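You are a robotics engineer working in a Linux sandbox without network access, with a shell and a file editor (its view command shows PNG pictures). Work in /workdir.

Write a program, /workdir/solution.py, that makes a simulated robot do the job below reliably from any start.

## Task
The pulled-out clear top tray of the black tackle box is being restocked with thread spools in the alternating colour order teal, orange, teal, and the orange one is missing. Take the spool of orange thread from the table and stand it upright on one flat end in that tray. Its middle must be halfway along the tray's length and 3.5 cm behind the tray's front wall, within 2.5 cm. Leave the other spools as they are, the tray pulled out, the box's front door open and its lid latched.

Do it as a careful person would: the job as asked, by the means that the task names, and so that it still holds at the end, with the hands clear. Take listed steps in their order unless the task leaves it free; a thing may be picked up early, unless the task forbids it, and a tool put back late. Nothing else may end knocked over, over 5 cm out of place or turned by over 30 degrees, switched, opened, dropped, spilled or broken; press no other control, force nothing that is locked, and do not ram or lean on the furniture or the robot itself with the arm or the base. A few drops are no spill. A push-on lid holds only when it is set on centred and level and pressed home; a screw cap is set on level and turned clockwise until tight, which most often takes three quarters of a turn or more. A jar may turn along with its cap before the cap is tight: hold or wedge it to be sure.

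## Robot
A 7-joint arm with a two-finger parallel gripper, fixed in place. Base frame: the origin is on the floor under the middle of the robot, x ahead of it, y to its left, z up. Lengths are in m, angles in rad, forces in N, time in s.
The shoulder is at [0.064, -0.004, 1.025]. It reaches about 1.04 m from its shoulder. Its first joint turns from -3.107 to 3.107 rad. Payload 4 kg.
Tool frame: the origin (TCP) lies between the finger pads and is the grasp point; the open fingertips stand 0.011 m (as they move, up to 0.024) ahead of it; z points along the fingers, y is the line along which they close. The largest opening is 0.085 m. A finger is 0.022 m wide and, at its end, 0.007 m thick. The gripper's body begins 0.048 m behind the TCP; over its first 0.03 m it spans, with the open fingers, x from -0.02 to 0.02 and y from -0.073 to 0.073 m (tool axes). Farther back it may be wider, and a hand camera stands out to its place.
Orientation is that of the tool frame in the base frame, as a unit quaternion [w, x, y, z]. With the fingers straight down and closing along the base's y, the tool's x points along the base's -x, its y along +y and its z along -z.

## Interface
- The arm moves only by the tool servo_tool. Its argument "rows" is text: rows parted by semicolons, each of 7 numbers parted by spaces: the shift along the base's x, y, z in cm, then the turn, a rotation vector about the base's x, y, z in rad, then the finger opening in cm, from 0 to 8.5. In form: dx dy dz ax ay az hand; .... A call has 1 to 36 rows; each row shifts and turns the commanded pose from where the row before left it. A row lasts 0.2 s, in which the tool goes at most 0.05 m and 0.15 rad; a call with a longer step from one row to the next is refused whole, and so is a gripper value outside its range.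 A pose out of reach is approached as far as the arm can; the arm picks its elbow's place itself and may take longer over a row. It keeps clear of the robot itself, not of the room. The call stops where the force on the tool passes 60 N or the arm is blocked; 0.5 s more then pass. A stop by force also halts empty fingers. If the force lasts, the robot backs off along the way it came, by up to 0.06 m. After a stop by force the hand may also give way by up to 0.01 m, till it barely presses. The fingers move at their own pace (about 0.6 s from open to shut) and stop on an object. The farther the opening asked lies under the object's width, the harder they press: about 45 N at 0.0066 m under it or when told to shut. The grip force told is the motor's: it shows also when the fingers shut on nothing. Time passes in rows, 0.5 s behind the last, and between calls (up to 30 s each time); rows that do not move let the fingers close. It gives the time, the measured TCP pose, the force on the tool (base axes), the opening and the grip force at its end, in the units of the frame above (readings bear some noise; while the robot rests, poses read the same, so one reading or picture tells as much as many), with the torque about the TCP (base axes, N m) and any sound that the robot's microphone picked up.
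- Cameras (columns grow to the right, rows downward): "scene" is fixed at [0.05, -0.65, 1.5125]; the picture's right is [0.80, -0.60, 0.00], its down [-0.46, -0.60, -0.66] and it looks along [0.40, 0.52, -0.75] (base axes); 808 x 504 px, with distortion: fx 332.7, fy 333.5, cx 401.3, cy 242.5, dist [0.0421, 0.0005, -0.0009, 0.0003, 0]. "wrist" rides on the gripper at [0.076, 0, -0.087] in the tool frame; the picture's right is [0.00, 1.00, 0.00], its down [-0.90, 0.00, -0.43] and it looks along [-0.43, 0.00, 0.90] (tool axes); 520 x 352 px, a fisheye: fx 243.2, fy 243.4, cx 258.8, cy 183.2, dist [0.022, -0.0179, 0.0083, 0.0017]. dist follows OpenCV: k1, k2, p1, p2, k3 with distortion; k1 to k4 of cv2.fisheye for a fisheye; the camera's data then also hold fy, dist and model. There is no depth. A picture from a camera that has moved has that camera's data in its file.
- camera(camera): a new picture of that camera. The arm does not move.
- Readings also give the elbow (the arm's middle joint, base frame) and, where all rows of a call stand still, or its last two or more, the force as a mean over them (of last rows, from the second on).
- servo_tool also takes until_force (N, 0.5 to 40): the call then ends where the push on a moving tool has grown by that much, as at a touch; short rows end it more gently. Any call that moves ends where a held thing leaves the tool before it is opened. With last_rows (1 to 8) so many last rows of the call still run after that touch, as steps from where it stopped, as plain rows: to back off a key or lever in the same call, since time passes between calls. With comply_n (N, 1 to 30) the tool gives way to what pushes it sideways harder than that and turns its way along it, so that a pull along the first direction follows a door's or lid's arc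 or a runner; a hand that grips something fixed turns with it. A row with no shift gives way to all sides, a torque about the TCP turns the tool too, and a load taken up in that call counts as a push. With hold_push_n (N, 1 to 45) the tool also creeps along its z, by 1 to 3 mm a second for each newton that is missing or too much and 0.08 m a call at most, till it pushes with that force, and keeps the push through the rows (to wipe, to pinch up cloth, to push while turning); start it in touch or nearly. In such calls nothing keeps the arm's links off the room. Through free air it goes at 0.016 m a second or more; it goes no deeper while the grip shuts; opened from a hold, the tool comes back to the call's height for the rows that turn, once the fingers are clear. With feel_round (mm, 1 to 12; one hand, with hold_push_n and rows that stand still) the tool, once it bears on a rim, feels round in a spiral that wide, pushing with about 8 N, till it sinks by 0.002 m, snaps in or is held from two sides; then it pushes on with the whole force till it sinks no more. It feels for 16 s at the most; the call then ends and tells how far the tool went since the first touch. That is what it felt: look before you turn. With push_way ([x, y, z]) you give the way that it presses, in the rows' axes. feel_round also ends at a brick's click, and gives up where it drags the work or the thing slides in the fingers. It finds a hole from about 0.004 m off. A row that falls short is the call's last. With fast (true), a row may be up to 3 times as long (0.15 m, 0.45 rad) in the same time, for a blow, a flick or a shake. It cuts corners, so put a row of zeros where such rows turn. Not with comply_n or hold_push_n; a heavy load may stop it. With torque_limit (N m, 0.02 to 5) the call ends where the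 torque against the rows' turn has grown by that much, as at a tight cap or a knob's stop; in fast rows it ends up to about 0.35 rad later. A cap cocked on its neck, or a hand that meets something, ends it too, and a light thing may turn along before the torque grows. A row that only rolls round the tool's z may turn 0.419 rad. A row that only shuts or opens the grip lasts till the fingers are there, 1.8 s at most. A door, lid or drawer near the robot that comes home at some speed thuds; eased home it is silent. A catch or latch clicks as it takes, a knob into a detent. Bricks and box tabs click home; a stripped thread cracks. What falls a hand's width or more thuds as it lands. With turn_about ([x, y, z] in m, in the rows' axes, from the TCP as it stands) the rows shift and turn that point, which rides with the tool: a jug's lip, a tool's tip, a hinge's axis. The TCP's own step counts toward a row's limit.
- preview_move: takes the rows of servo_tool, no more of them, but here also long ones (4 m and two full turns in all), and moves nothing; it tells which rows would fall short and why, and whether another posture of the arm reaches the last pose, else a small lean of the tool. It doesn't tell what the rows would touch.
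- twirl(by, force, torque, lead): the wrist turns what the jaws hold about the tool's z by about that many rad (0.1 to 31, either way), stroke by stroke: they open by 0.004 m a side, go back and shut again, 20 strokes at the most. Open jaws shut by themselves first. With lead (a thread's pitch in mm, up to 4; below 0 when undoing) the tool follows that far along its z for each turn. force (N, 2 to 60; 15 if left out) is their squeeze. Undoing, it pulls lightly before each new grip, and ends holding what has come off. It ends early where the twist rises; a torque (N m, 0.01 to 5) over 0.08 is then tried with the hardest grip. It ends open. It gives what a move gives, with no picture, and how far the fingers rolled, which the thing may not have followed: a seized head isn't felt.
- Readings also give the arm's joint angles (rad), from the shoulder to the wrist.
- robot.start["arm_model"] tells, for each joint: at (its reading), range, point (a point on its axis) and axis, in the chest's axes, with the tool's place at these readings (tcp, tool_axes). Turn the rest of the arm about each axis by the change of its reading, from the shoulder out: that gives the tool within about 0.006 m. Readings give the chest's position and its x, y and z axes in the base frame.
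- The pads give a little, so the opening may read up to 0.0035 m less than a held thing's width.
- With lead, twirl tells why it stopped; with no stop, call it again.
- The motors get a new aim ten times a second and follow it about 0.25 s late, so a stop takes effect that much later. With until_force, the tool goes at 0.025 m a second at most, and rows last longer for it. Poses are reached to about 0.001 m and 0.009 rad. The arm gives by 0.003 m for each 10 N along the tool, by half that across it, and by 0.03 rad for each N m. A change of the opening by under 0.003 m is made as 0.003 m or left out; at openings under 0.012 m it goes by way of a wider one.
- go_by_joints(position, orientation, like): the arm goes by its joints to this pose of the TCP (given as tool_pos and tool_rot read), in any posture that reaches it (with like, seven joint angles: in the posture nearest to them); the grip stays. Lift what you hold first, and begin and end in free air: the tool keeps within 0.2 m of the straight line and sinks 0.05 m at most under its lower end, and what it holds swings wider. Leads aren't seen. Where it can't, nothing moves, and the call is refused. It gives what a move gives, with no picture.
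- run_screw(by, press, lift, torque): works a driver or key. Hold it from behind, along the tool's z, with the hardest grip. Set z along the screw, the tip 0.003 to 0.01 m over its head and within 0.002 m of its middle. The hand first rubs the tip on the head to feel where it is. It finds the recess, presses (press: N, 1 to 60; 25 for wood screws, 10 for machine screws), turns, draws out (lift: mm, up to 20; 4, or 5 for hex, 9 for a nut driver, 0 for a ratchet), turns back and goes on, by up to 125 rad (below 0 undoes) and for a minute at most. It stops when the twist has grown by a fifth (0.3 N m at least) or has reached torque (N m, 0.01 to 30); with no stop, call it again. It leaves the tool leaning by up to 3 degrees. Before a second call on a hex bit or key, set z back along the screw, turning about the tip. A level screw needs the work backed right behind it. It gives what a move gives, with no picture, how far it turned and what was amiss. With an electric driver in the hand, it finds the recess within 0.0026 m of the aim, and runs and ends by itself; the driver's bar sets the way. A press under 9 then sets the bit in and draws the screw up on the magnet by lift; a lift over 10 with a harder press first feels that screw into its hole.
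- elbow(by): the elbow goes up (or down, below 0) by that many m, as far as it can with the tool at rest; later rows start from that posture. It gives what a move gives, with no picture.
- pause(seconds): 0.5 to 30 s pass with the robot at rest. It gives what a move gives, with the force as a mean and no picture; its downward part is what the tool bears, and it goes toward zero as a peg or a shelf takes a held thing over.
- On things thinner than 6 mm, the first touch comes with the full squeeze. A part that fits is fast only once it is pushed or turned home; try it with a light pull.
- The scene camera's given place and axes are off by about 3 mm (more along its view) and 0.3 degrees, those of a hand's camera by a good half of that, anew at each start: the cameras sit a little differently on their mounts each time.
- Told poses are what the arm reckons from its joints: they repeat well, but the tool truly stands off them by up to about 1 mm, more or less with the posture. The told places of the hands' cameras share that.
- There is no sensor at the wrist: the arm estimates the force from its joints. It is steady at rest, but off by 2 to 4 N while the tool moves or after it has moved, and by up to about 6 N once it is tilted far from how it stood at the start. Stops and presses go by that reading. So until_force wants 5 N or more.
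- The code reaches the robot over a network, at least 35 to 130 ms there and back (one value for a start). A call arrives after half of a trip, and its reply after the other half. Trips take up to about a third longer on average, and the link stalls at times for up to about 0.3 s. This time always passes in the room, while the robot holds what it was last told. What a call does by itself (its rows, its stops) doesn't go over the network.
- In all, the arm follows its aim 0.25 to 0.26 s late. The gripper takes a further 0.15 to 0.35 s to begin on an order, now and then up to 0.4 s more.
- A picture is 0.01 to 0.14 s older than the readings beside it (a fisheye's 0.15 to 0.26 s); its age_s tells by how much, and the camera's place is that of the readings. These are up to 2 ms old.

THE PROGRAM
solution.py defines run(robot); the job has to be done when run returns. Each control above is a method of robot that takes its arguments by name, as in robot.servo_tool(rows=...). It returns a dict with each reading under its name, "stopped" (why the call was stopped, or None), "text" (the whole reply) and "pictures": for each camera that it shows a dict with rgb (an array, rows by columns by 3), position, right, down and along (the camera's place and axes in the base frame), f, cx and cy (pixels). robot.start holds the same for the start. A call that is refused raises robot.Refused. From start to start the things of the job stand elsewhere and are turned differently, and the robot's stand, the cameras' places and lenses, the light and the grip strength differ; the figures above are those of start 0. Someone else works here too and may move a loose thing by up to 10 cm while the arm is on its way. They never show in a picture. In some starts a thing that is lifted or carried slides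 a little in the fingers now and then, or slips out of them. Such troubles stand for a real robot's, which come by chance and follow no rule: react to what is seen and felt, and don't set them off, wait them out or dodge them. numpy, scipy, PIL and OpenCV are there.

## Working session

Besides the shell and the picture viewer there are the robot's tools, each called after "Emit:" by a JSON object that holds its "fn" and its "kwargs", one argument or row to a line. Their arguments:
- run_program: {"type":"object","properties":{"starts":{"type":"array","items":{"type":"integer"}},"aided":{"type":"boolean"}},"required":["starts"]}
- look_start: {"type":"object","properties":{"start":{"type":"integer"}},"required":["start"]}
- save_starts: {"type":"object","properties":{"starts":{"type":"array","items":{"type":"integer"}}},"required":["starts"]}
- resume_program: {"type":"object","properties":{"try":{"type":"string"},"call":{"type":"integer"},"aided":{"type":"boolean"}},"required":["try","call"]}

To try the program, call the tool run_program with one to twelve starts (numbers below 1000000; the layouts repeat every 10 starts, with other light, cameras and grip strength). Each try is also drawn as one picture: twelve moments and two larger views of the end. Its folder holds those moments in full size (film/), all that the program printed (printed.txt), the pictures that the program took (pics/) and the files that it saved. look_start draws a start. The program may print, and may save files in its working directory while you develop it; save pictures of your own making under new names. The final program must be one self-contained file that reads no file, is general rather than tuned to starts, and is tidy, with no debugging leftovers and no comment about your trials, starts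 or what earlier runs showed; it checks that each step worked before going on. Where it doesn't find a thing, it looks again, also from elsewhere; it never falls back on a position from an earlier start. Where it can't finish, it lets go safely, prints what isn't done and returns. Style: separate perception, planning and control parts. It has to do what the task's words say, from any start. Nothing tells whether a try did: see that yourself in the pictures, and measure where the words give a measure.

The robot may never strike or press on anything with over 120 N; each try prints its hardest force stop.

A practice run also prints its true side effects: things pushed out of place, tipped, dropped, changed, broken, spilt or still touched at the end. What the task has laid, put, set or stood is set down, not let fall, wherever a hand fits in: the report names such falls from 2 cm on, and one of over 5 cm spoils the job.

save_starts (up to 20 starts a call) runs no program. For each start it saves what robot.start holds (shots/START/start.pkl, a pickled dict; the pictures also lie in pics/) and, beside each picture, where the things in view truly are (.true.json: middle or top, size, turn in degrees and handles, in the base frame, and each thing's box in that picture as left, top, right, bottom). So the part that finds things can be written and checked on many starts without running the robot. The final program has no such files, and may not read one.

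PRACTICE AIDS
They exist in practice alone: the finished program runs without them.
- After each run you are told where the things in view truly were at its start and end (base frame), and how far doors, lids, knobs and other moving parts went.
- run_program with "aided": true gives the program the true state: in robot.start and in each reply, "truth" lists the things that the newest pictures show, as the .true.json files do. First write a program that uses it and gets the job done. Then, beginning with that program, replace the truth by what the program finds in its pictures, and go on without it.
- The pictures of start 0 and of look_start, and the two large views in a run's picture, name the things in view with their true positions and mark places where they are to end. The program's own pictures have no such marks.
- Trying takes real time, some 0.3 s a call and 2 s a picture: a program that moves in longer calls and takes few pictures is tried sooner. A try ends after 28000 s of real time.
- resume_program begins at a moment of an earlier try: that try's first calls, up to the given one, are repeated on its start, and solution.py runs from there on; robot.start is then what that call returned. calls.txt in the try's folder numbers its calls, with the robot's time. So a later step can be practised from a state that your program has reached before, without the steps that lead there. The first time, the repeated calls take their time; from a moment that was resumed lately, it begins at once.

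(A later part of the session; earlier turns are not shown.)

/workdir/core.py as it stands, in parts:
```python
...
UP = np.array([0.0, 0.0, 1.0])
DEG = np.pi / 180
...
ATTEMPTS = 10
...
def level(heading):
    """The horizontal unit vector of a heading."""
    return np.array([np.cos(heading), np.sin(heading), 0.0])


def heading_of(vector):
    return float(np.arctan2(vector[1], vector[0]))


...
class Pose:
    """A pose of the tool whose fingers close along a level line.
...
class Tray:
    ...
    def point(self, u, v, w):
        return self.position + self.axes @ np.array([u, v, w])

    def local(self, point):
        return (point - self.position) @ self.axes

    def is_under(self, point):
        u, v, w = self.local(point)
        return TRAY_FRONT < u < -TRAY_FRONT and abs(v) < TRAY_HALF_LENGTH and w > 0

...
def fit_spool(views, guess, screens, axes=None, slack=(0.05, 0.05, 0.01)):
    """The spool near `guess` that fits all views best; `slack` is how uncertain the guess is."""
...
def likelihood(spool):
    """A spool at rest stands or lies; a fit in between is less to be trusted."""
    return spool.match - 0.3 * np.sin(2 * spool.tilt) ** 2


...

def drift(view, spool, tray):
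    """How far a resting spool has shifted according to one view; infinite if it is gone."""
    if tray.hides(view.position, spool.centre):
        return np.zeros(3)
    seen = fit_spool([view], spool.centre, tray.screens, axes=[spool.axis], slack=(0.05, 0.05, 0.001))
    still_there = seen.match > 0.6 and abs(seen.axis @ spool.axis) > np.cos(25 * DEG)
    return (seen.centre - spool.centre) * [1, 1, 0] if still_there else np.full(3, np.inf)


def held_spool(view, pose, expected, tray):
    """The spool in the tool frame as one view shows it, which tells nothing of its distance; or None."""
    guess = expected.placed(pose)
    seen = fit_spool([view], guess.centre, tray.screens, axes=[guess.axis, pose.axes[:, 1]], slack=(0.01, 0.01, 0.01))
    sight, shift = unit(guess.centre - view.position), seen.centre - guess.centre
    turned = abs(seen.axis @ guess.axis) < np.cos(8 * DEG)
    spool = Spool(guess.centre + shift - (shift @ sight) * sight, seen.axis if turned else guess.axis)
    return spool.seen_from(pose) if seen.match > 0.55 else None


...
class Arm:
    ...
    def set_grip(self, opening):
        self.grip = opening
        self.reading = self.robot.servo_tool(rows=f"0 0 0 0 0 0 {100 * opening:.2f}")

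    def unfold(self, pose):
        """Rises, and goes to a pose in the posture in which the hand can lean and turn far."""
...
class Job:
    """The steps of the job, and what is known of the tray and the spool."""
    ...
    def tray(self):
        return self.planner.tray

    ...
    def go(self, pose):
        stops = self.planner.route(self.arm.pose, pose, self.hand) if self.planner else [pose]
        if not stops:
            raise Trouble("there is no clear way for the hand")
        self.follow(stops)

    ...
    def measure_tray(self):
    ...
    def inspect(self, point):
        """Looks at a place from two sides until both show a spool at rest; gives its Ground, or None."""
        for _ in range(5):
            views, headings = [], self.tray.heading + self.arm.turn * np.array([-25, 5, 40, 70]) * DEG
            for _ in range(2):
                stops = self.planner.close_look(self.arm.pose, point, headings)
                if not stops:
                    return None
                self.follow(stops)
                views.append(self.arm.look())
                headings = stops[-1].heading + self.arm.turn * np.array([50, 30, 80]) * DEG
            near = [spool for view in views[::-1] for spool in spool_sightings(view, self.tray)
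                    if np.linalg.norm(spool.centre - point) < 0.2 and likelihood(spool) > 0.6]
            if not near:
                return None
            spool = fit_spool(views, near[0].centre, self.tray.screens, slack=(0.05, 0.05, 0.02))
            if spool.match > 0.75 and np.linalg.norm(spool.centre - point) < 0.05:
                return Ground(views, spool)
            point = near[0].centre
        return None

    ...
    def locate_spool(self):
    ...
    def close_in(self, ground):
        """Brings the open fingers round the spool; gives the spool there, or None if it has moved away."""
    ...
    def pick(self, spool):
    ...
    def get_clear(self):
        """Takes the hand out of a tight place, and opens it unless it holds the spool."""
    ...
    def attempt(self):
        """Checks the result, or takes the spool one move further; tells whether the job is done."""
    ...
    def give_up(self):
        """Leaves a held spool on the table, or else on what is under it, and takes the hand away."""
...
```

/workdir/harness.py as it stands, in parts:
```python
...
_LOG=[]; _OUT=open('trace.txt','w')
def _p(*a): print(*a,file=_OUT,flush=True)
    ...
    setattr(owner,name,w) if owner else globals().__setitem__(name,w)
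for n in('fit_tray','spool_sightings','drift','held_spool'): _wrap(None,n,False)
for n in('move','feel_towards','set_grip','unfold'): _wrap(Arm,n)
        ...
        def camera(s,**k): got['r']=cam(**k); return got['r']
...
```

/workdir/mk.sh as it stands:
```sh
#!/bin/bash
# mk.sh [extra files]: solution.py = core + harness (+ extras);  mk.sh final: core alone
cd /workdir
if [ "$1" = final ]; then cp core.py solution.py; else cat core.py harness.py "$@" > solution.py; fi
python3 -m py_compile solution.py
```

View /workdir/runs/006_start0/film.png

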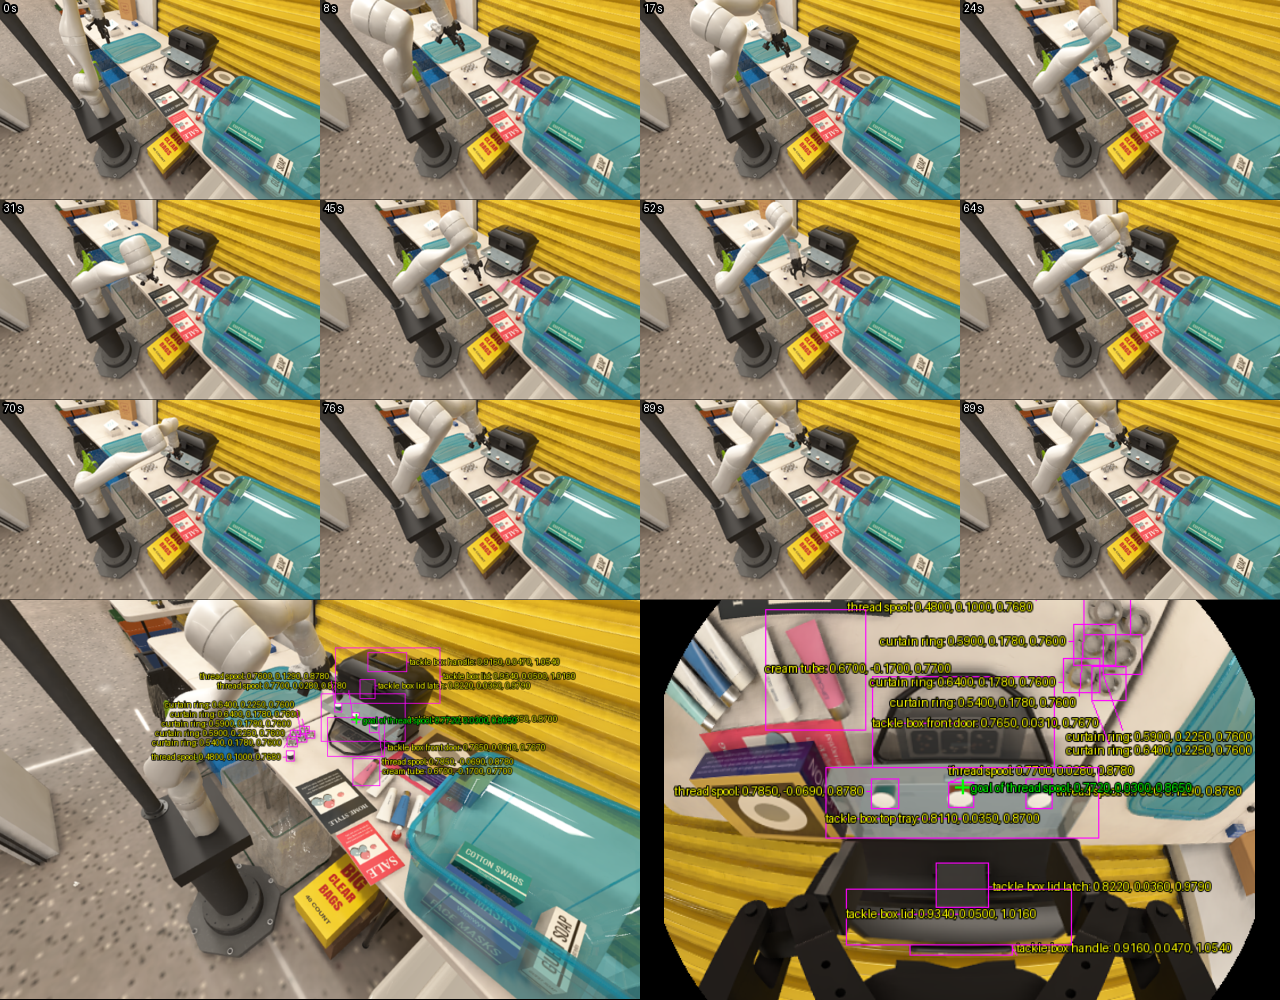

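Emit:
{"fn": "run_program", "kwargs": {
  "starts": [3,4,7,9,11,19]
}}

```text
start 3: the program ran to its end; ended at 82 s after 86 calls; force stops 0; side effects: none; picture: runs/007_start3/film.png
truly, at the start (base frame, m): thread spool middle [0.5, 0.0, 0.768], turned -90.0 degrees; tackle box top tray compartment top [0.812, 0.035, 0.865], turned -83.0 degrees; thread spool middle [0.48, 0.1, 0.768], turned -90.0 degrees; curtain ring middle [0.54, 0.178, 0.76], turned -90.0 degrees; curtain ring middle [0.54, 0.225, 0.76], turned -90.0 degrees; curtain ring middle [0.59, 0.178, 0.76], turned -90.0 degrees; curtain ring middle [0.59, 0.225, 0.76], turned -90.0 degrees; thread spool middle [0.76, 0.129, 0.878], turned -90.0 degrees; curtain ring middle [0.64, 0.178, 0.76], turned -90.0 degrees; curtain ring middle [0.64, 0.225, 0.76], turned -90.0 degrees; tackle box lid latch middle [0.822, 0.036, 0.979], turned to 0.0 degrees (shut 0.0, open 90.0)
truly, at the end (base frame, m): thread spool middle [0.767, 0.027, 0.878], turned -137.0 degrees; tackle box top tray compartment top [0.812, 0.035, 0.865], turned -83.0 degrees; tackle box lid latch middle [0.822, 0.036, 0.979], turned to 0.0 degrees (shut 0.0, open 90.0); thread spool middle [0.785, -0.069, 0.878], turned -90.0 degrees; thread spool middle [0.76, 0.129, 0.878], turned -90.0 degrees; tackle box top tray middle [0.811, 0.035, 0.87], slid to 0.1197 (shut 0.0, open 0.12); tackle box handle middle [0.916, 0.047, 1.054], turned to -0.0 degrees (shut 0.0, open 90.0); thread spool middle [0.48, 0.1, 0.768], turned -90.0 degrees; tackle box front door middle [0.765, 0.03, 0.767], turned to 92.0 degrees (shut 0.0, open 92.0); tackle box lid middle [0.934, 0.05, 1.016], turned to -0.0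 degrees (shut 0.0, open 100.0); curtain ring middle [0.59, 0.178, 0.76], turned -90.0 degrees; cream tube middle [0.669, -0.17, 0.77], turned -165.0 degrees; curtain ring middle [0.64, 0.178, 0.76], turned -90.0 degrees; curtain ring middle [0.54, 0.178, 0.76], turned -90.0 degrees; curtain ring middle [0.59, 0.225, 0.76], turned -90.0 degrees; curtain ring middle [0.64, 0.225, 0.76], turned -90.0 degrees
truly, parts that move: tackle box lid latch turns from 0 (shut) to 90 (open) degrees: 0 at the start, 0 to 0 on the way, 0 at the end; tackle box top tray slides from 0 (shut) to 120 (open) mm: 120 at the start, 119.7 to 120 on the way, 119.7 at the end; tackle box handle turns from 0 (shut) to 90 (open) degrees: -0 at the start, -0 to -0 on the way, -0 at the end; tackle box front door turns from 0 (shut) to 92 (open) degrees: 92 at the start, 92 to 92 on the way, 92 at the end; tackle box lid turns from 0 (shut) to 100 (open) degrees: -0 at the start, -0 to -0 on the way, -0 at the end; tackle box middle tray slides from 0 (shut) to 120 (open) mm: 0 at the start, 0 to 0 on the way, 0 at the end; tackle box bottom tray slides from 0 (shut) to 120 (open) mm: 0 at the start, 0 to 0 on the way, 0 at the end
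Done: the orange spool stands upright at its place in the tray.

start 4: the program ran to its end; ended at 60 s after 66 calls; force stops 0; side effects: none; picture: runs/007_start4/film.png
truly, at the start (base frame, m): thread spool middle [0.55, -0.1, 0.768], turned -90.0 degrees; tackle box top tray compartment top [0.862, -0.065, 0.865], turned -83.0 degrees; catalog middle [0.535, -0.29, 0.757], turned -96.0 degrees; thread spool middle [0.53, 0.0, 0.768], turned -90.0 degrees
truly, at the end (base frame, m): thread spool middle [0.823, -0.068, 0.878], turned -74.0 degrees; tackle box top tray compartment top [0.863, -0.065, 0.865], turned -83.0 degrees; tackle box lid latch middle [0.872, -0.064, 0.979], turned to 0.0 degrees (shut 0.0, open 90.0); thread spool middle [0.835, -0.169, 0.878], turned -90.0 degrees; thread spool middle [0.811, 0.029, 0.878], turned -90.0 degrees; tackle box top tray middle [0.862, -0.065, 0.87], slid to 0.1194 (shut 0.0, open 0.12); tackle box handle middle [0.966, -0.053, 1.054], turned to -0.0 degrees (shut 0.0, open 90.0); thread spool middle [0.53, 0.0, 0.768], turned -90.0 degrees; tackle box front door middle [0.815, -0.07, 0.767], turned to 92.0 degrees (shut 0.0, open 92.0); tackle box lid middle [0.984, -0.05, 1.016], turned to -0.0 degrees (shut 0.0, open 100.0); curtain ring middle [0.64, 0.078, 0.76], turned -90.0 degrees; curtain ring middle [0.69, 0.078, 0.76], turned -90.0 degrees; cream tube middle [0.719, -0.27, 0.77], turned -165.0 degrees; curtain ring middle [0.59, 0.078, 0.76], turned -90.0 degrees; curtain ring middle [0.64, 0.125, 0.76], turned -90.0 degrees; curtain ring middle [0.69, 0.125, 0.76], turned -90.0 degrees
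truly, parts that move: tackle box lid latch turns from 0 (shut) to 90 (open) degrees: 0 at the start, 0 to 0 on the way, 0 at the end; tackle box top tray slides from 0 (shut) to 120 (open) mm: 120 at the start, 119.4 to 120 on the way, 119.4 at the end; tackle box handle turns from 0 (shut) to 90 (open) degrees: -0 at the start, -0 to -0 on the way, -0 at the end; tackle box front door turns from 0 (shut) to 92 (open) degrees: 92 at the start, 92 to 92 on the way, 92 at the end; tackle box lid turns from 0 (shut) to 100 (open) degrees: -0 at the start, -0 to -0 on the way, -0 at the end; tackle box middle tray slides from 0 (shut) to 120 (open) mm: 0 at the start, 0 to 0 on the way, 0 at the end; tackle box bottom tray slides from 0 (shut) to 120 (open) mm: 0 at the start, 0 to 0 on the way, 0 at the end
Done: the orange spool stands upright at its place in the tray.

start 7: the program ran to its end; ended at 91 s after 95 calls; force stops 0; side effects: none; picture: runs/007_start7/film.png
truly, at the start (base frame, m): thread spool middle [0.55, -0.1, 0.768], turned -90.0 degrees; tackle box top tray compartment top [0.862, -0.065, 0.865], turned -83.0 degrees; thread spool middle [0.53, 0.0, 0.768], turned -90.0 degrees; catalog middle [0.535, -0.29, 0.757], turned -96.0 degrees; curtain ring middle [0.59, 0.078, 0.76], turned -90.0 degrees; curtain ring middle [0.64, 0.078, 0.76], turned -90.0 degrees; curtain ring middle [0.59, 0.125, 0.76], turned -90.0 degrees; curtain ring middle [0.64, 0.125, 0.76], turned -90.0 degrees; curtain ring middle [0.69, 0.078, 0.76], turned -90.0 degrees; thread spool middle [0.81, 0.029, 0.878], turned -90.0 degrees; cream tube middle [0.719, -0.27, 0.77], turned -165.0 degrees; thread spool middle [0.834, -0.169,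 0.878], turned -90.0 degrees; tackle box lid latch middle [0.872, -0.064, 0.979], turned to 0.0 degrees (shut 0.0, open 90.0)
truly, at the end (base frame, m): thread spool middle [0.825, -0.072, 0.878], turned -104.0 degrees; tackle box top tray compartment top [0.863, -0.065, 0.865], turned -83.0 degrees; tackle box lid latch middle [0.872, -0.064, 0.979], turned to 0.0 degrees (shut 0.0, open 90.0); thread spool middle [0.835, -0.169, 0.878], turned -90.0 degrees; thread spool middle [0.811, 0.029, 0.878], turned -90.0 degrees; tackle box top tray middle [0.862, -0.065, 0.87], slid to 0.1192 (shut 0.0, open 0.12); tackle box handle middle [0.966, -0.053, 1.054], turned to -0.0 degrees (shut 0.0, open 90.0); thread spool middle [0.53, 0.0, 0.768], turned -90.0 degrees; tackle box front door middle [0.815, -0.07, 0.767], turned to 92.0 degrees (shut 0.0, open 92.0); tackle box lid middle [0.984, -0.05, 1.016], turned to -0.0 degrees (shut 0.0, open 100.0); curtain ring middle [0.64, 0.078, 0.76], turned -90.0 degrees; curtain ring middle [0.69, 0.078, 0.76], turned -90.0 degrees; cream tube middle [0.719, -0.27, 0.77], turned -165.0 degrees; curtain ring middle [0.59, 0.078, 0.76], turned -90.0 degrees; curtain ring middle [0.64, 0.125, 0.76], turned -90.0 degrees; curtain ring middle [0.69, 0.125, 0.76], turned -90.0 degrees
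truly, parts that move: tackle box lid latch turns from 0 (shut) to 90 (open) degrees: 0 at the start, 0 to 0 on the way, 0 at the end; tackle box top tray slides from 0 (shut) to 120 (open) mm: 120 at the start, 119.2 to 120 on the way, 119.2 at the end; tackle box handle turns from 0 (shut) to 90 (open) degrees: -0 at the start, -0 to -0 on the way, -0 at the end; tackle box front door turns from 0 (shut) to 92 (open) degrees: 92 at the start, 92 to 92 on the way, 92 at the end; tackle box lid turns from 0 (shut) to 100 (open) degrees: -0 at the start, -0 to -0 on the way, -0 at the end; tackle box middle tray slides from 0 (shut) to 120 (open) mm: 0 at the start, 0 to 0 on the way, 0 at the end; tackle box bottom tray slides from 0 (shut) to 120 (open) mm: 0 at the start, 0 to 0 on the way, 0 at the end
Looking again: the spool slipped out of the fingers.
Done: the orange spool stands upright at its place in the tray.

start 9: the program ran to its end; ended at 62 s after 54 calls; force stops 0; side effects: none; picture: runs/007_start9/film.png
truly, at the start (base frame, m): thread spool middle [0.5, 0.0, 0.768], turned -90.0 degrees; tackle box top tray compartment top [0.812, 0.035, 0.865], turned -83.0 degrees; catalog middle [0.485, -0.19, 0.757], turned -96.0 degrees; catalog middle [0.435, -0.42, 0.757], turned -98.0 degrees; nail polish bottle middle [0.535, -0.44, 0.787], turned -90.0 degrees; cream tube middle [0.611, -0.335, 0.77], turned -152.0 degrees; nail polish bottle middle [0.55, -0.485, 0.787], turned -90.0 degrees; cream tube middle [0.639, -0.376, 0.77], turned -152.0 degrees; cream tube middle [0.669, -0.25, 0.77], turned -170.0 degrees; cream tube middle [0.669, -0.17, 0.77], turned -165.0 degrees; cream tube middle [0.664, -0.422,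 0.77], turned -150.0 degrees
truly, at the end (base frame, m): thread spool middle [0.774, 0.03, 0.878], turned -24.0 degrees; tackle box top tray compartment top [0.813, 0.035, 0.865], turned -83.0 degrees; tackle box lid latch middle [0.822, 0.036, 0.979], turned to 0.0 degrees (shut 0.0, open 90.0); thread spool middle [0.785, -0.069, 0.878], turned -90.0 degrees; thread spool middle [0.761, 0.129, 0.878], turned -90.0 degrees; tackle box top tray middle [0.812, 0.035, 0.87], slid to 0.1192 (shut 0.0, open 0.12); tackle box handle middle [0.916, 0.047, 1.054], turned to -0.0 degrees (shut 0.0, open 90.0); thread spool middle [0.48, 0.1, 0.768], turned -90.0 degrees; tackle box front door middle [0.765, 0.03, 0.767], turned to 92.0 degrees (shut 0.0, open 92.0); tackle box lid middle [0.934, 0.05, 1.016], turned to -0.0 degrees (shut 0.0, open 100.0); curtain ring middle [0.59, 0.178, 0.76], turned -90.0 degrees; curtain ring middle [0.64, 0.178, 0.76], turned -90.0 degrees; cream tube middle [0.669, -0.17, 0.77], turned -165.0 degrees; curtain ring middle [0.54, 0.178, 0.76], turned -90.0 degrees; curtain ring middle [0.59, 0.225, 0.76], turned -90.0 degrees; curtain ring middle [0.64, 0.225, 0.76], turned -90.0 degrees
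truly, parts that move: tackle box lid latch turns from 0 (shut) to 90 (open) degrees: 0 at the start, 0 to 0 on the way, 0 at the end; tackle box top tray slides from 0 (shut) to 120 (open) mm: 120 at the start, 119.2 to 120 on the way, 119.2 at the end; tackle box handle turns from 0 (shut) to 90 (open) degrees: -0 at the start, -0 to -0 on the way, -0 at the end; tackle box front door turns from 0 (shut) to 92 (open) degrees: 92 at the start, 92 to 92 on the way, 92 at the end; tackle box lid turns from 0 (shut) to 100 (open) degrees: -0 at the start, -0 to -0 on the way, -0 at the end; tackle box middle tray slides from 0 (shut) to 120 (open) mm: 0 at the start, 0 to 0 on the way, 0 at the end; tackle box bottom tray slides from 0 (shut) to 120 (open) mm: 0 at the start, 0 to 0 on the way, 0 at the end
Done: the orange spool stands upright at its place in the tray.

start 11: the program ran to its end; ended at 66 s after 69 calls; force stops 0; side effects: none; picture: runs/007_start11/film.png
truly, at the start (base frame, m): thread spool middle [0.55, -0.1, 0.768], turned -90.0 degrees; tackle box top tray compartment top [0.862, -0.065, 0.865], turned -83.0 degrees; thread spool middle [0.53, 0.0, 0.768], turned -90.0 degrees; curtain ring middle [0.59, 0.078, 0.76], turned -90.0 degrees; curtain ring middle [0.59, 0.125, 0.76], turned -90.0 degrees; curtain ring middle [0.64, 0.078, 0.76], turned -90.0 degrees; curtain ring middle [0.64, 0.125, 0.76], turned -90.0 degrees; curtain ring middle [0.69, 0.078, 0.76], turned -90.0 degrees; catalog middle [0.535, -0.29, 0.757], turned -96.0 degrees; thread spool middle [0.81, 0.029, 0.878], turned -90.0 degrees; curtain ring middle [0.69, 0.125, 0.76], turned -90.0 degrees; tackle box lid latch middle [0.872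, -0.064, 0.979], turned to 0.0 degrees (shut 0.0, open 90.0); thread spool middle [0.834, -0.169, 0.878], turned -90.0 degrees; tackle box top tray middle [0.861, -0.065, 0.87], slid to 0.12 (shut 0.0, open 0.12); cream tube middle [0.72, -0.27, 0.77], turned -165.0 degrees; tackle box front door middle [0.815, -0.069, 0.767], turned to 92.0 degrees (shut 0.0, open 92.0)
truly, at the end (base frame, m): thread spool middle [0.822, -0.073, 0.878], turned -45.0 degrees; tackle box top tray compartment top [0.862, -0.065, 0.865], turned -83.0 degrees; tackle box lid latch middle [0.872, -0.064, 0.979], turned to 0.0 degrees (shut 0.0, open 90.0); thread spool middle [0.835, -0.169, 0.878], turned -90.0 degrees; thread spool middle [0.81, 0.029, 0.878], turned -90.0 degrees; tackle box top tray middle [0.861, -0.065, 0.87], slid to 0.1197 (shut 0.0, open 0.12); tackle box handle middle [0.966, -0.053, 1.054], turned to -0.0 degrees (shut 0.0, open 90.0); thread spool middle [0.53, 0.0, 0.768], turned -90.0 degrees; tackle box front door middle [0.815, -0.069, 0.767], turned to 92.0 degrees (shut 0.0, open 92.0); tackle box lid middle [0.984, -0.05, 1.016], turned to -0.0 degrees (shut 0.0, open 100.0); cream tube middle [0.72, -0.27, 0.77], turned -165.0 degrees; curtain ring middle [0.64, 0.078, 0.76], turned -90.0 degrees; curtain ring middle [0.69, 0.078, 0.76], turned -90.0 degrees; curtain ring middle [0.59, 0.078, 0.76], turned -90.0 degrees; curtain ring middle [0.64, 0.125, 0.76], turned -90.0 degrees; curtain ring middle [0.69, 0.125, 0.76], turned -90.0 degrees
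truly, parts that move: tackle box lid latch turns from 0 (shut) to 90 (open) degrees: 0 at the start, 0 to 0 on the way, 0 at the end; tackle box top tray slides from 0 (shut) to 120 (open) mm: 120 at the start, 119.7 to 120 on the way, 119.7 at the end; tackle box front door turns from 0 (shut) to 92 (open) degrees: 92 at the start, 92 to 92 on the way, 92 at the end; tackle box handle turns from 0 (shut) to 90 (open) degrees: -0 at the start, -0 to -0 on the way, -0 at the end; tackle box lid turns from 0 (shut) to 100 (open) degrees: -0 at the start, -0 to -0 on the way, -0 at the end; tackle box middle tray slides from 0 (shut) to 120 (open) mm: 0 at the start, 0 to 0 on the way, 0 at the end; tackle box bottom tray slides from 0 (shut) to 120 (open) mm: 0 at the start, 0 to 0 on the way, 0 at the end
Done: the orange spool stands upright at its place in the tray.

start 19: the program ran to its end; ended at 87 s after 86 calls; force stops 0; side effects: none; picture: runs/007_start19/film.png
truly, at the start (base frame, m): thread spool middle [0.5, 0.0, 0.768], turned -90.0 degrees; tackle box top tray compartment top [0.812, 0.035, 0.865], turned -83.0 degrees; thread spool middle [0.48, 0.1, 0.768], turned -90.0 degrees; curtain ring middle [0.54, 0.178, 0.76], turned -90.0 degrees; tackle box lid latch middle [0.822, 0.036, 0.979], turned to 0.0 degrees (shut 0.0, open 90.0); thread spool middle [0.76, 0.129, 0.878], turned -90.0 degrees; curtain ring middle [0.59, 0.178, 0.76], turned -90.0 degrees; catalog middle [0.485, -0.19, 0.757], turned -96.0 degrees; curtain ring middle [0.54, 0.225, 0.76], turned -90.0 degrees; thread spool middle [0.784, -0.069, 0.878], turned -90.0 degrees; curtain ring middle [0.64, 0.178, 0.76], turned -90.0 degrees; curtain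 ring middle [0.59, 0.225, 0.76], turned -90.0 degrees; tackle box top tray middle [0.811, 0.035, 0.87], slid to 0.12 (shut 0.0, open 0.12); curtain ring middle [0.64, 0.225, 0.76], turned -90.0 degrees; cream tube middle [0.669, -0.17, 0.77], turned -165.0 degrees; tackle box front door middle [0.765, 0.03, 0.767], turned to 92.0 degrees (shut 0.0, open 92.0)
truly, at the end (base frame, m): thread spool middle [0.772, 0.028, 0.878], turned 15.0 degrees; tackle box top tray compartment top [0.812, 0.035, 0.865], turned -83.0 degrees; tackle box lid latch middle [0.822, 0.036, 0.979], turned to 0.0 degrees (shut 0.0, open 90.0); thread spool middle [0.785, -0.069, 0.878], turned -90.0 degrees; thread spool middle [0.76, 0.129, 0.878], turned -90.0 degrees; tackle box top tray middle [0.812, 0.035, 0.87], slid to 0.1196 (shut 0.0, open 0.12); tackle box handle middle [0.916, 0.047, 1.054], turned to -0.0 degrees (shut 0.0, open 90.0); thread spool middle [0.48, 0.1, 0.768], turned -90.0 degrees; tackle box front door middle [0.765, 0.03, 0.767], turned to 92.0 degrees (shut 0.0, open 92.0); tackle box lid middle [0.934, 0.05, 1.016], turned to -0.0 degrees (shut 0.0, open 100.0); curtain ring middle [0.59, 0.178, 0.76], turned -90.0 degrees; curtain ring middle [0.64, 0.178, 0.76], turned -90.0 degrees; cream tube middle [0.669, -0.17, 0.77], turned -165.0 degrees; curtain ring middle [0.54, 0.178, 0.76], turned -90.0 degrees; curtain ring middle [0.59, 0.225, 0.76], turned -90.0 degrees; curtain ring middle [0.64, 0.225, 0.76], turned -90.0 degrees
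truly, parts that move: tackle box lid latch turns from 0 (shut) to 90 (open) degrees: 0 at the start, 0 to 0 on the way, 0 at the end; tackle box top tray slides from 0 (shut) to 120 (open) mm: 120 at the start, 119.6 to 120 on the way, 119.6 at the end; tackle box front door turns from 0 (shut) to 92 (open) degrees: 92 at the start, 92 to 92 on the way, 92 at the end; tackle box handle turns from 0 (shut) to 90 (open) degrees: -0 at the start, -0 to -0 on the way, -0 at the end; tackle box lid turns from 0 (shut) to 100 (open) degrees: -0 at the start, -0 to -0 on the way, -0 at the end; tackle box middle tray slides from 0 (shut) to 120 (open) mm: 0 at the start, 0 to 0 on the way, 0 at the end; tackle box bottom tray slides from 0 (shut) to 120 (open) mm: 0 at the start, 0 to 0 on the way, 0 at the end
Done: the orange spool stands upright at its place in the tray.
```

```bash
cd /workdir && for d in runs/007_*; do echo == $d; grep -E "^(inspect|grasp|set_grip \[0.0\]|held_spool|feel|fit_tray|drift|.*RAISED)" $d/trace.txt | sed 's/@P//; s/ [0-9.]*s$//' | cut -c1-150 | awk '!/fit_tray/ || (++n%3==0)'; done
```

```text
== runs/007_start11
fit_tray  -> T([0.8607, -0.0699, 0.8629] h7.4 m0.82) 
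inspect [[0.549, -0.0991, 0.7656]] -> S([0.5505, -0.1018, 0.7646] ax[-0.02, 0.02, 1.0] t2 m0.87) 
grasp  -> [P([0.545, -0.098, 0.782] h-38 l25) o0.062, [P([0.529, -0.085, 0.827] h-38 l25)]] 
drift  -> [-0.0005, -0.0008, 0.0] 
feel_towards [P([0.545, -0.098, 0.782] h-38 l25), 0.005] -> False ([0.545, -0.098, 0.782] h-38 l25) t=35.2 F=[-0.1, 0.4, -0.8] o=0.0623
drift  -> [-0.0002, 0.0018, 0.0] 
set_grip [0.0] -> None ([0.545, -0.099, 0.782] h-38 l25) t=37.0 F=[-0.1, 0.3, -0.7] o=0.0319
held_spool  -> S([0.0014, -0.002, 0.0168] ax[-0.39, 0.0, -0.92] t23 m0.00) 
held_spool  -> S([0.0028, -0.002, 0.0177] ax[-0.39, -0.0, -0.92] t23 m0.00) 
held_spool  -> S([0.0022, -0.002, 0.0174] ax[-0.39, -0.0, -0.92] t23 m0.00) 
feel_towards [P([0.817, -0.073, 0.881] h7 l23), 0.002] -> True ([0.818, -0.074, 0.892] h7 l23) t=48.2 F=[-0.7, 1.7, -0.9] o=0.0319
inspect [[0.8225, -0.0751, 0.8756]] -> S([0.8205, -0.0747, 0.8756] ax[-0.02, 0.02, 1.0] t2 m0.91) 
== runs/007_start19
fit_tray  -> T([0.8137, 0.032, 0.866] h7.2 m0.83) 
inspect [[0.5084, -0.0059, 0.7688]] -> S([0.5027, -0.0012, 0.7683] ax[-0.02, 0.02, 1.0] t2 m0.87) 
grasp  -> [P([0.499, -0.006, 0.786] h52 l25) o0.062, [P([0.486, -0.023, 0.831] h52 l25)]] 
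drift  -> [inf, inf, inf] 
inspect [[0.5027, -0.0012, 0.7683]] -> S([0.4228, -0.0216, 0.7681] ax[-0.05, 0.01, 1.0] t3 m0.89) 
grasp  -> [P([0.423, -0.017, 0.785] h-98 l17) o0.046, [P([0.425, -0.004, 0.83] h-98 l17)]] 
drift  -> [-0.0018, 0.0, 0.0] 
feel_towards [P([0.422, -0.017, 0.785] h-98 l17), 0.005] -> False ([0.421, -0.018, 0.785] h-98 l17) t=53.0 F=[-0.2, -1.3, 3.7] o=0.0459
drift  -> [0.0001, 0.0003, 0.0] 
set_grip [0.0] -> None ([0.421, -0.018, 0.785] h-98 l17) t=54.9 F=[-0.3, -1.3, 3.7] o=0.0311
held_spool  -> S([0.0016, 0.0003, 0.0167] ax[-0.29, 0.0, -0.96] t17 m0.00) 
held_spool  -> S([0.0019, -0.0016, 0.0168] ax[-0.29, 0.0, -0.96] t17 m0.00) 
held_spool  -> S([0.0016, -0.0015, 0.0167] ax[-0.29, 0.0, -0.96] t17 m0.00) 
feel_towards [P([0.772, 0.028, 0.883] h7 l17), 0.002] -> True ([0.772, 0.028, 0.896] h7 l17) t=67.8 F=[-0.8, -1.1, 3.2] o=0.0311
inspect [[0.7749, 0.0269, 0.8794]] -> S([0.7738, 0.0266, 0.8796] ax[-0.04, 0.03, 1.0] t3 m0.89) 
== runs/007_start3
fit_tray  -> T([0.807, 0.0307, 0.8657] h7.1 m0.84) 
inspect [[0.5085, -0.0022, 0.7684]] -> S([0.5003, -0.0015, 0.7619] ax[0.02, 0.02, 1.0] t1 m0.89) 
grasp  -> [P([0.496, -0.007, 0.779] h52 l25) o0.062, [P([0.483, -0.023, 0.824] h52 l25)]] 
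drift  -> [inf, inf, inf] 
inspect [[0.5003, -0.0015, 0.7619]] -> S([0.5575, 0.0293, 0.7621] ax[-0.01, -0.02, -1.0] t1 m0.89) 
grasp  -> [P([0.553, 0.024, 0.78] h52 l25) o0.062, [P([0.541, 0.007, 0.825] h52 l25)]] 
drift  -> [-0.0001, 0.0007, 0.0] 
feel_towards [P([0.553, 0.025, 0.78] h52 l25), 0.005] -> False ([0.554, 0.024, 0.78] h52 l25) t=51.0 F=[0.0, -0.9, 0.1] o=0.0621
drift  -> [-0.0005, -0.0003, 0.0] 
set_grip [0.0] -> None ([0.554, 0.024, 0.781] h52 l25) t=53.1 F=[-0.2, -0.9, 2.7] o=0.0316
held_spool  -> S([-0.0001, -0.0007, 0.018] ax[0.44, 0.0, 0.9] t26 m0.00) 
held_spool  -> S([-0.0012, -0.001, 0.0173] ax[0.44, 0.0, 0.9] t26 m0.00) 
held_spool  -> S([-0.0009, -0.0012, 0.0175] ax[0.44, 0.0, 0.9] t26 m0.00) 
feel_towards [P([0.76, 0.026, 0.882] h7 l26), 0.002] -> True ([0.76, 0.026, 0.891] h7 l26) t=63.8 F=[-0.2, 0.8, 1.2] o=0.0304
inspect [[0.7682, 0.0257, 0.8761]] -> S([0.7674, 0.0249, 0.8741] ax[-0.02, -0.01, 1.0] t1 m0.91) 
== runs/007_start4
fit_tray  -> T([0.8627, -0.0624, 0.8628] h6.9 m0.80) 
inspect [[0.5504, -0.0915, 0.7656]] -> S([0.5514, -0.0991, 0.7673] ax[-0.04, 0.01, 1.0] t2 m0.92) 
grasp  -> [P([0.545, -0.098, 0.785] h-8 l25) o0.062, [P([0.524, -0.095, 0.83] h-8 l25)]] 
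drift  -> [0.0016, -0.0004, -0.0] 
feel_towards [P([0.546, -0.099, 0.785] h-8 l25), 0.005] -> False ([0.547, -0.099, 0.784] h-8 l25) t=31.0 F=[0.4, 0.9, 0.0] o=0.062
drift  -> [-0.0009, -0.0, -0.0] 
set_grip [0.0] -> None ([0.546, -0.099, 0.784] h-8 l25) t=33.0 F=[0.4, 1.0, -0.2] o=0.0316
held_spool  -> S([0.0025, 0.0007, 0.018] ax[-0.38, 0.0, -0.92] t23 m0.00) 
held_spool  -> S([0.0025, 0.0008, 0.018] ax[-0.38, 0.0, -0.92] t23 m0.00) 
held_spool  -> S([0.0019, 0.0007, 0.0176] ax[-0.38, 0.0, -0.92] t23 m0.00) 
feel_towards [P([0.819, -0.068, 0.881] h7 l23), 0.002] -> True ([0.82, -0.068, 0.895] h7 l23) t=43.3 F=[0.8, 1.9, 2.3] o=0.0316
inspect [[0.8248, -0.0662, 0.8777]] -> S([0.8231, -0.0679, 0.8773] ax[-0.02, 0.02, 1.0] t2 m0.88) 
== runs/007_start7
fit_tray  -> T([0.8625, -0.0642, 0.8637] h8.3 m0.82) 
inspect [[0.5511, -0.0926, 0.7665]] -> S([0.5492, -0.0976, 0.7703] ax[-0.02, 0.0, 1.0] t1 m0.93) 
grasp  -> [P([0.543, -0.099, 0.788] h8 l25) o0.062, [P([0.522, -0.102, 0.833] h8 l25)]] 
drift  -> [0.0, 0.0006, -0.0] 
feel_towards [P([0.543, -0.098, 0.788] h8 l25), 0.005] -> False ([0.543, -0.098, 0.788] h8 l25) t=31.8 F=[1.4, -0.5, -0.5] o=0.0621
drift  -> [-0.0002, 0.0005, -0.0] 
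set_grip [0.0] -> None ([0.542, -0.098, 0.788] h8 l25) t=33.6 F=[2.0, -0.1, 0.2] o=0.0315
held_spool  -> S([0.0022, 0.0023, 0.0193] ax[-0.41, -0.0, -0.91] t24 m0.00) 
move RAISED the spool slipped out of the fingers
inspect [[0.6482, -0.0846, 0.7686]] -> S([0.6479, -0.0827, 0.7701] ax[-0.02, 0.01, 1.0] t1 m0.93) 
grasp  -> [P([0.641, -0.084, 0.788] h8 l25) o0.062, [P([0.621, -0.086, 0.833] h8 l25)]] 
drift  -> [0.0001, 0.0005, -0.0] 
feel_towards [P([0.641, -0.083, 0.788] h8 l25), 0.005] -> False ([0.642, -0.084, 0.788] h8 l25) t=61.4 F=[0.6, 0.7, -0.4] o=0.0624
drift  -> [0.0004, 0.0003, -0.0] 
set_grip [0.0] -> None ([0.642, -0.084, 0.787] h8 l25) t=63.4 F=[0.2, 0.7, -0.5] o=0.0309
held_spool  -> S([0.0019, 0.0021, 0.019] ax[-0.4, -0.0, -0.91] t24 m0.00) 
held_spool  -> S([0.0026, 0.002, 0.0194] ax[-0.4, 0.0, -0.91] t24 m0.00) 
held_spool  -> S([0.0026, 0.0021, 0.0194] ax[-0.4, 0.0, -0.91] t24 m0.00) 
feel_towards [P([0.819, -0.072, 0.886] h8 l24), 0.002] -> True ([0.82, -0.072, 0.898] h8 l24) t=73.8 F=[1.3, 1.0, 2.1] o=0.0309
fit_tray  -> T([0.8633, -0.0655, 0.8641] h7.9 m0.87) 
inspect [[0.8251, -0.0694, 0.8791]] -> S([0.8258, -0.0694, 0.8794] ax[-0.01, 0.02, 1.0] t1 m0.93) 
== runs/007_start9
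fit_tray  -> T([0.8145, 0.0311, 0.8616] h7.0 m0.82) 
inspect [[0.5036, -0.0085, 0.7643]] -> S([0.5017, -0.0024, 0.7671] ax[-0.05, 0.04, 1.0] t4 m0.76) 
grasp  -> [P([0.496, 0.002, 0.784] h-38 l25) o0.062, [P([0.48, 0.015, 0.829] h-38 l25)]] 
drift  -> [-0.0026, -0.0001, 0.0] 
feel_towards [P([0.494, 0.002, 0.784] h-38 l25), 0.005] -> False ([0.494, 0.002, 0.784] h-38 l25) t=33.3 F=[-1.0, 1.2, -1.1] o=0.062
drift  -> [0.001, -0.0007, -0.0] 
set_grip [0.0] -> None ([0.494, 0.002, 0.784] h-38 l25) t=35.1 F=[-1.1, 1.4, -1.2] o=0.032
held_spool  -> S([0.0008, -0.0024, 0.0198] ax[-0.36, -0.0, -0.93] t21 m0.00) 
held_spool  -> S([0.0011, -0.0028, 0.02] ax[-0.36, -0.0, -0.93] t21 m0.00) 
held_spool  -> S([0.0009, -0.0031, 0.0199] ax[-0.36, -0.0, -0.93] t21 m0.00) 
feel_towards [P([0.769, 0.029, 0.881] h7 l21), 0.002] -> True ([0.77, 0.028, 0.895] h7 l21) t=45.7 F=[0.1, 2.7, -0.6] o=0.0314
inspect [[0.7767, 0.0259, 0.8765]] -> S([0.776, 0.0279, 0.876] ax[-0.06, 0.06, 1.0] t5 m0.80) 
```

```bash
cd /workdir && python3 - <<'E'
s=open('core.py').read()
def rep(a,b):
    global s
    assert s.count(a)==1,(s.count(a),a)
    s=s.replace(a,b)
rep('''def drift(view, spool, tray):
    """How far a resting spool has shifted according to one view; infinite if it is gone."""
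''','''def drift(view, spool, tray, least_match=0.6):
    """How far a resting spool has shifted according to one view; infinite if it is gone."""
''')
rep("still_there = seen.match > 0.6 and","still_there = seen.match > least_match and")
rep('''def held_spool(view''','''def resting_spool(views, guess, tray):
    """The spool near `guess` that all views show in the same place, or None."""
    spool = fit_spool(views, guess, tray.screens, slack=(0.05, 0.05, 0.02))
    if not 10 * DEG < spool.tilt < 80 * DEG:
        spool = replace(spool, axis=UP if spool.tilt < 45 * DEG else level(heading_of(spool.axis)))
    sunk = (tray.position[2] if tray.is_under(spool.centre) else tray.table_height) - spool.bottom
    fit = fit_spool(views, spool.centre + max(sunk, 0) * UP, tray.screens, axes=[spool.axis], slack=(0.05, 0.05, 0.0002))
    spool = replace(spool, centre=fit.centre)
    agreed = all(np.linalg.norm(drift(view, spool, tray, least_match=0.72)) < 0.007 for view in views)
    return spool if agreed and fit.match > 0.5 else None


def held_spool(view''')
rep('''            spool = fit_spool(views, near[0].centre, self.tray.screens, slack=(0.05, 0.05, 0.02))
            if spool.match > 0.75 and np.linalg.norm(spool.centre - point) < 0.05:
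''','''            spool = resting_spool(views, near[0].centre, self.tray)
            if spool and np.linalg.norm(spool.centre - point) < 0.08:
''')
rep("likelihood(spool) > 0.6]","likelihood(spool) > 0.62]")
open('core.py','w').write(s)
E
sed -i "s/for n in('fit_tray','spool_sightings','drift','held_spool')/for n in('fit_tray','spool_sightings','drift','held_spool','resting_spool')/" harness.py
cat > drops.py <<'E'

# ---- dev: deliberate drops ----
def _truth(job):
    T=job.arm.robot.camera(camera='scene')['truth']; T=T['things'] if isinstance(T,dict) else T
    T2=_LOG[-1]['truth']; T2=T2['things'] if isinstance(T2,dict) else T2
    return _first(job,T2) or _first(job,T)
def _first(job,T):
    for t in T:
        if 'spool' in t['name']:
            c=job.tray.local(np.array(t['centre']))
            other=[(-0.04,0.1,0.013),(-0.04,-0.1,0.013),(-0.3216,0.105,-0.097)]
            if c[0]<0.03 and all(np.linalg.norm(c-o)>0.012 for o in other): return 'uvw%s t%s y%s'%(np.round(c*1000).astype(int).tolist(),t['tilt'],t['yaw'])
def _run(robot):
    rng=np.random.default_rng(int(robot.start['tool_pos'][0]*1e4)+SEED)
    job=Job(robot); job.arm.unfold(job.survey)
    for k in range(NDROPS):
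        try:
            job.get_clear(); job.measure_tray()
            for _ in range(4):
                job.get_clear()
                if sp:=job.close_in(job.locate_spool()): job.pick(sp); break
            u,v,w,lean,head=SCENARIO(rng,k)
            pose=Pose(job.tray.point(u,v,w),job.tray.heading+job.arm.turn*head*DEG,lean*DEG)
            job.go(pose); job.arm.set_grip(0.06)
            job.arm.reading=robot.pause(seconds=1)
        except job.troubles as e:
            print(k,'setup:',e)
            if job.arm.holds: job.arm.set_grip(0.06)
        _p('=========== DROP',k); t0=job.arm.reading['time']; job.last_seen=None; job.set_down=False; job.failed_grasps=[]
        where=_truth(job); notes=[]; ok=False
        for n in range(ATTEMPTS):
            try:
                if job.attempt(): ok=True; break
            except job.troubles as e: notes.append(str(e)[:60])
        print(k,'dropped',where,'->','OK' if ok else 'FAILED',n+1,'passes %.0fs'%(job.arm.reading['time']-t0),notes,_truth(job))
        if not ok: job.give_up(); return
E
cat > sc.py <<'E'
SEED=1; NDROPS=4
def SCENARIO(rng,k):
    return rng.uniform(-0.3,-0.2),rng.uniform(-0.02,0.03),rng.uniform(-0.05,-0.02),-45,rng.uniform(80,170)
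E
./mk.sh sc.py drops.py
```

```text
(no output)
```

Emit:
{"fn": "run_program", "kwargs": {
  "starts": [2,9],
  "aided": true
}}

```text
start 2: the program ran to its end; ended at 1311 s after 1010 calls; force stops 0; side effects: spool tipped; picture: runs/008_start2/film.png
truly, at the start (base frame, m): thread spool middle [0.55, -0.05, 0.768], turned -90.0 degrees; tackle box top tray compartment top [0.862, -0.015, 0.865], turned -83.0 degrees; curtain ring middle [0.59, 0.175, 0.76], turned -90.0 degrees; curtain ring middle [0.59, 0.128, 0.76], turned -90.0 degrees; thread spool middle [0.53, 0.05, 0.768], turned -90.0 degrees; curtain ring middle [0.64, 0.175, 0.76], turned -90.0 degrees; curtain ring middle [0.64, 0.128, 0.76], turned -90.0 degrees
truly, at the end (base frame, m): thread spool middle [0.618, -0.081, 0.77], turned -141.0 degrees; tackle box top tray compartment top [0.863, -0.015, 0.865], turned -83.0 degrees; thread spool middle [0.53, 0.05, 0.768], turned -90.0 degrees; curtain ring middle [0.59, 0.128, 0.76], turned -90.0 degrees; curtain ring middle [0.59, 0.175, 0.76], turned -90.0 degrees
truly, parts that move: tackle box lid latch turns from 0 (shut) to 90 (open) degrees: 0 at the start, 0 to 0 on the way, 0 at the end; tackle box top tray slides from 0 (shut) to 120 (open) mm: 120 at the start, 119.3 to 120 on the way, 119.3 at the end; tackle box handle turns from 0 (shut) to 90 (open) degrees: -0 at the start, -0 to -0 on the way, -0 at the end; tackle box front door turns from 0 (shut) to 92 (open) degrees: 92 at the start, 92 to 92 on the way, 92 at the end; tackle box lid turns from 0 (shut) to 100 (open) degrees: -0 at the start, -0 to -0 on the way, -0 at the end; tackle box middle tray slides from 0 (shut) to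 120 (open) mm: 0 at the start, 0 to 0 on the way, 0 at the end; tackle box bottom tray slides from 0 (shut) to 120 (open) mm: 0 at the start, 0 to 0 on the way, 0 at the end
0 dropped uvw[-314, 6, -96] t0 y-90.0 -> OK 3 passes 105s [] uvw[-40, 1, 14] t0 y-138.0
1 setup: there is no clear way for the hand
1 dropped uvw[-40, 1, 14] t0 y-138.0 -> OK 2 passes 72s [] uvw[-39, 2, 14] t0 y-138.0
2 dropped uvw[-39, 2, 15] t0 y-138.0 -> FAILED 10 passes 1028s [] uvw[-251, -33, -93] t90 y-141.0
Not done: the orange spool was not seen standing upright at its place in the tray.

start 9: the program ran to its end; ended at 446 s after 402 calls; force stops 0; side effects: spool tipped; picture: runs/008_start9/film.png
truly, at the start (base frame, m): thread spool middle [0.5, 0.0, 0.768], turned -90.0 degrees; tackle box top tray compartment top [0.812, 0.035, 0.865], turned -83.0 degrees; catalog middle [0.485, -0.19, 0.757], turned -96.0 degrees; catalog middle [0.435, -0.42, 0.757], turned -98.0 degrees; nail polish bottle middle [0.535, -0.44, 0.787], turned -90.0 degrees; cream tube middle [0.611, -0.335, 0.77], turned -152.0 degrees; nail polish bottle middle [0.55, -0.485, 0.787], turned -90.0 degrees; cream tube middle [0.639, -0.376, 0.77], turned -152.0 degrees; cream tube middle [0.669, -0.25, 0.77], turned -170.0 degrees; cream tube middle [0.669, -0.17, 0.77], turned -165.0 degrees; cream tube middle [0.664, -0.422, 0.77], turned -150.0 degrees
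truly, at the end (base frame, m): thread spool middle [0.774, 0.028, 0.878], turned 79.0 degrees; tackle box top tray compartment top [0.813, 0.035, 0.865], turned -83.0 degrees; tackle box lid latch middle [0.822, 0.036, 0.979], turned to 0.0 degrees (shut 0.0, open 90.0); thread spool middle [0.785, -0.069, 0.878], turned -90.0 degrees; thread spool middle [0.761, 0.129, 0.878], turned -90.0 degrees; tackle box top tray middle [0.812, 0.035, 0.87], slid to 0.119 (shut 0.0, open 0.12); tackle box handle middle [0.916, 0.047, 1.054], turned to -0.0 degrees (shut 0.0, open 90.0); tackle box front door middle [0.765, 0.03, 0.767], turned to 92.0 degrees (shut 0.0, open 92.0); tackle box lid middle [0.934, 0.05, 1.016], turned to -0.0 degrees (shut 0.0, open 100.0); thread spool middle [0.467, 0.108, 0.768], turned -105.0 degrees; cream tube middle [0.669, -0.17, 0.77], turned -165.0 degrees; curtain ring middle [0.59, 0.178, 0.76], turned -90.0 degrees; curtain ring middle [0.64, 0.178, 0.76], turned -90.0 degrees; curtain ring middle [0.54, 0.178, 0.76], turned -90.0 degrees; curtain ring middle [0.59, 0.225, 0.76], turned -90.0 degrees; curtain ring middle [0.64, 0.225, 0.76], turned -90.0 degrees
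truly, parts that move: tackle box lid latch turns from 0 (shut) to 90 (open) degrees: 0 at the start, 0 to 0 on the way, 0 at the end; tackle box top tray slides from 0 (shut) to 120 (open) mm: 120 at the start, 119 to 120 on the way, 119 at the end; tackle box handle turns from 0 (shut) to 90 (open) degrees: -0 at the start, -0 to -0 on the way, -0 at the end; tackle box front door turns from 0 (shut) to 92 (open) degrees: 92 at the start, 92 to 92 on the way, 92 at the end; tackle box lid turns from 0 (shut) to 100 (open) degrees: -0 at the start, -0 to -0 on the way, -0 at the end; tackle box middle tray slides from 0 (shut) to 120 (open) mm: 0 at the start, 0 to 0 on the way, 0 at the end; tackle box bottom tray slides from 0 (shut) to 120 (open) mm: 0 at the start, 0 to 0 on the way, 0 at the end
0 dropped uvw[-364, 39, -94] t0 y-86.0 -> OK 3 passes 98s [] uvw[-41, 2, 16] t0 y-64.0
1 dropped uvw[-40, 3, 16] t0 y-64.0 -> OK 2 passes 56s [] uvw[-42, 2, 16] t0 y107.0
2 dropped uvw[-41, 2, 16] t0 y107.0 -> OK 2 passes 56s [] uvw[-39, 4, 15] t0 y-96.0
3 dropped uvw[-39, 4, 15] t0 y-96.0 -> OK 3 passes 86s ['the spool slipped out of the fingers'] uvw[-42, 2, 16] t180 y79.0
```

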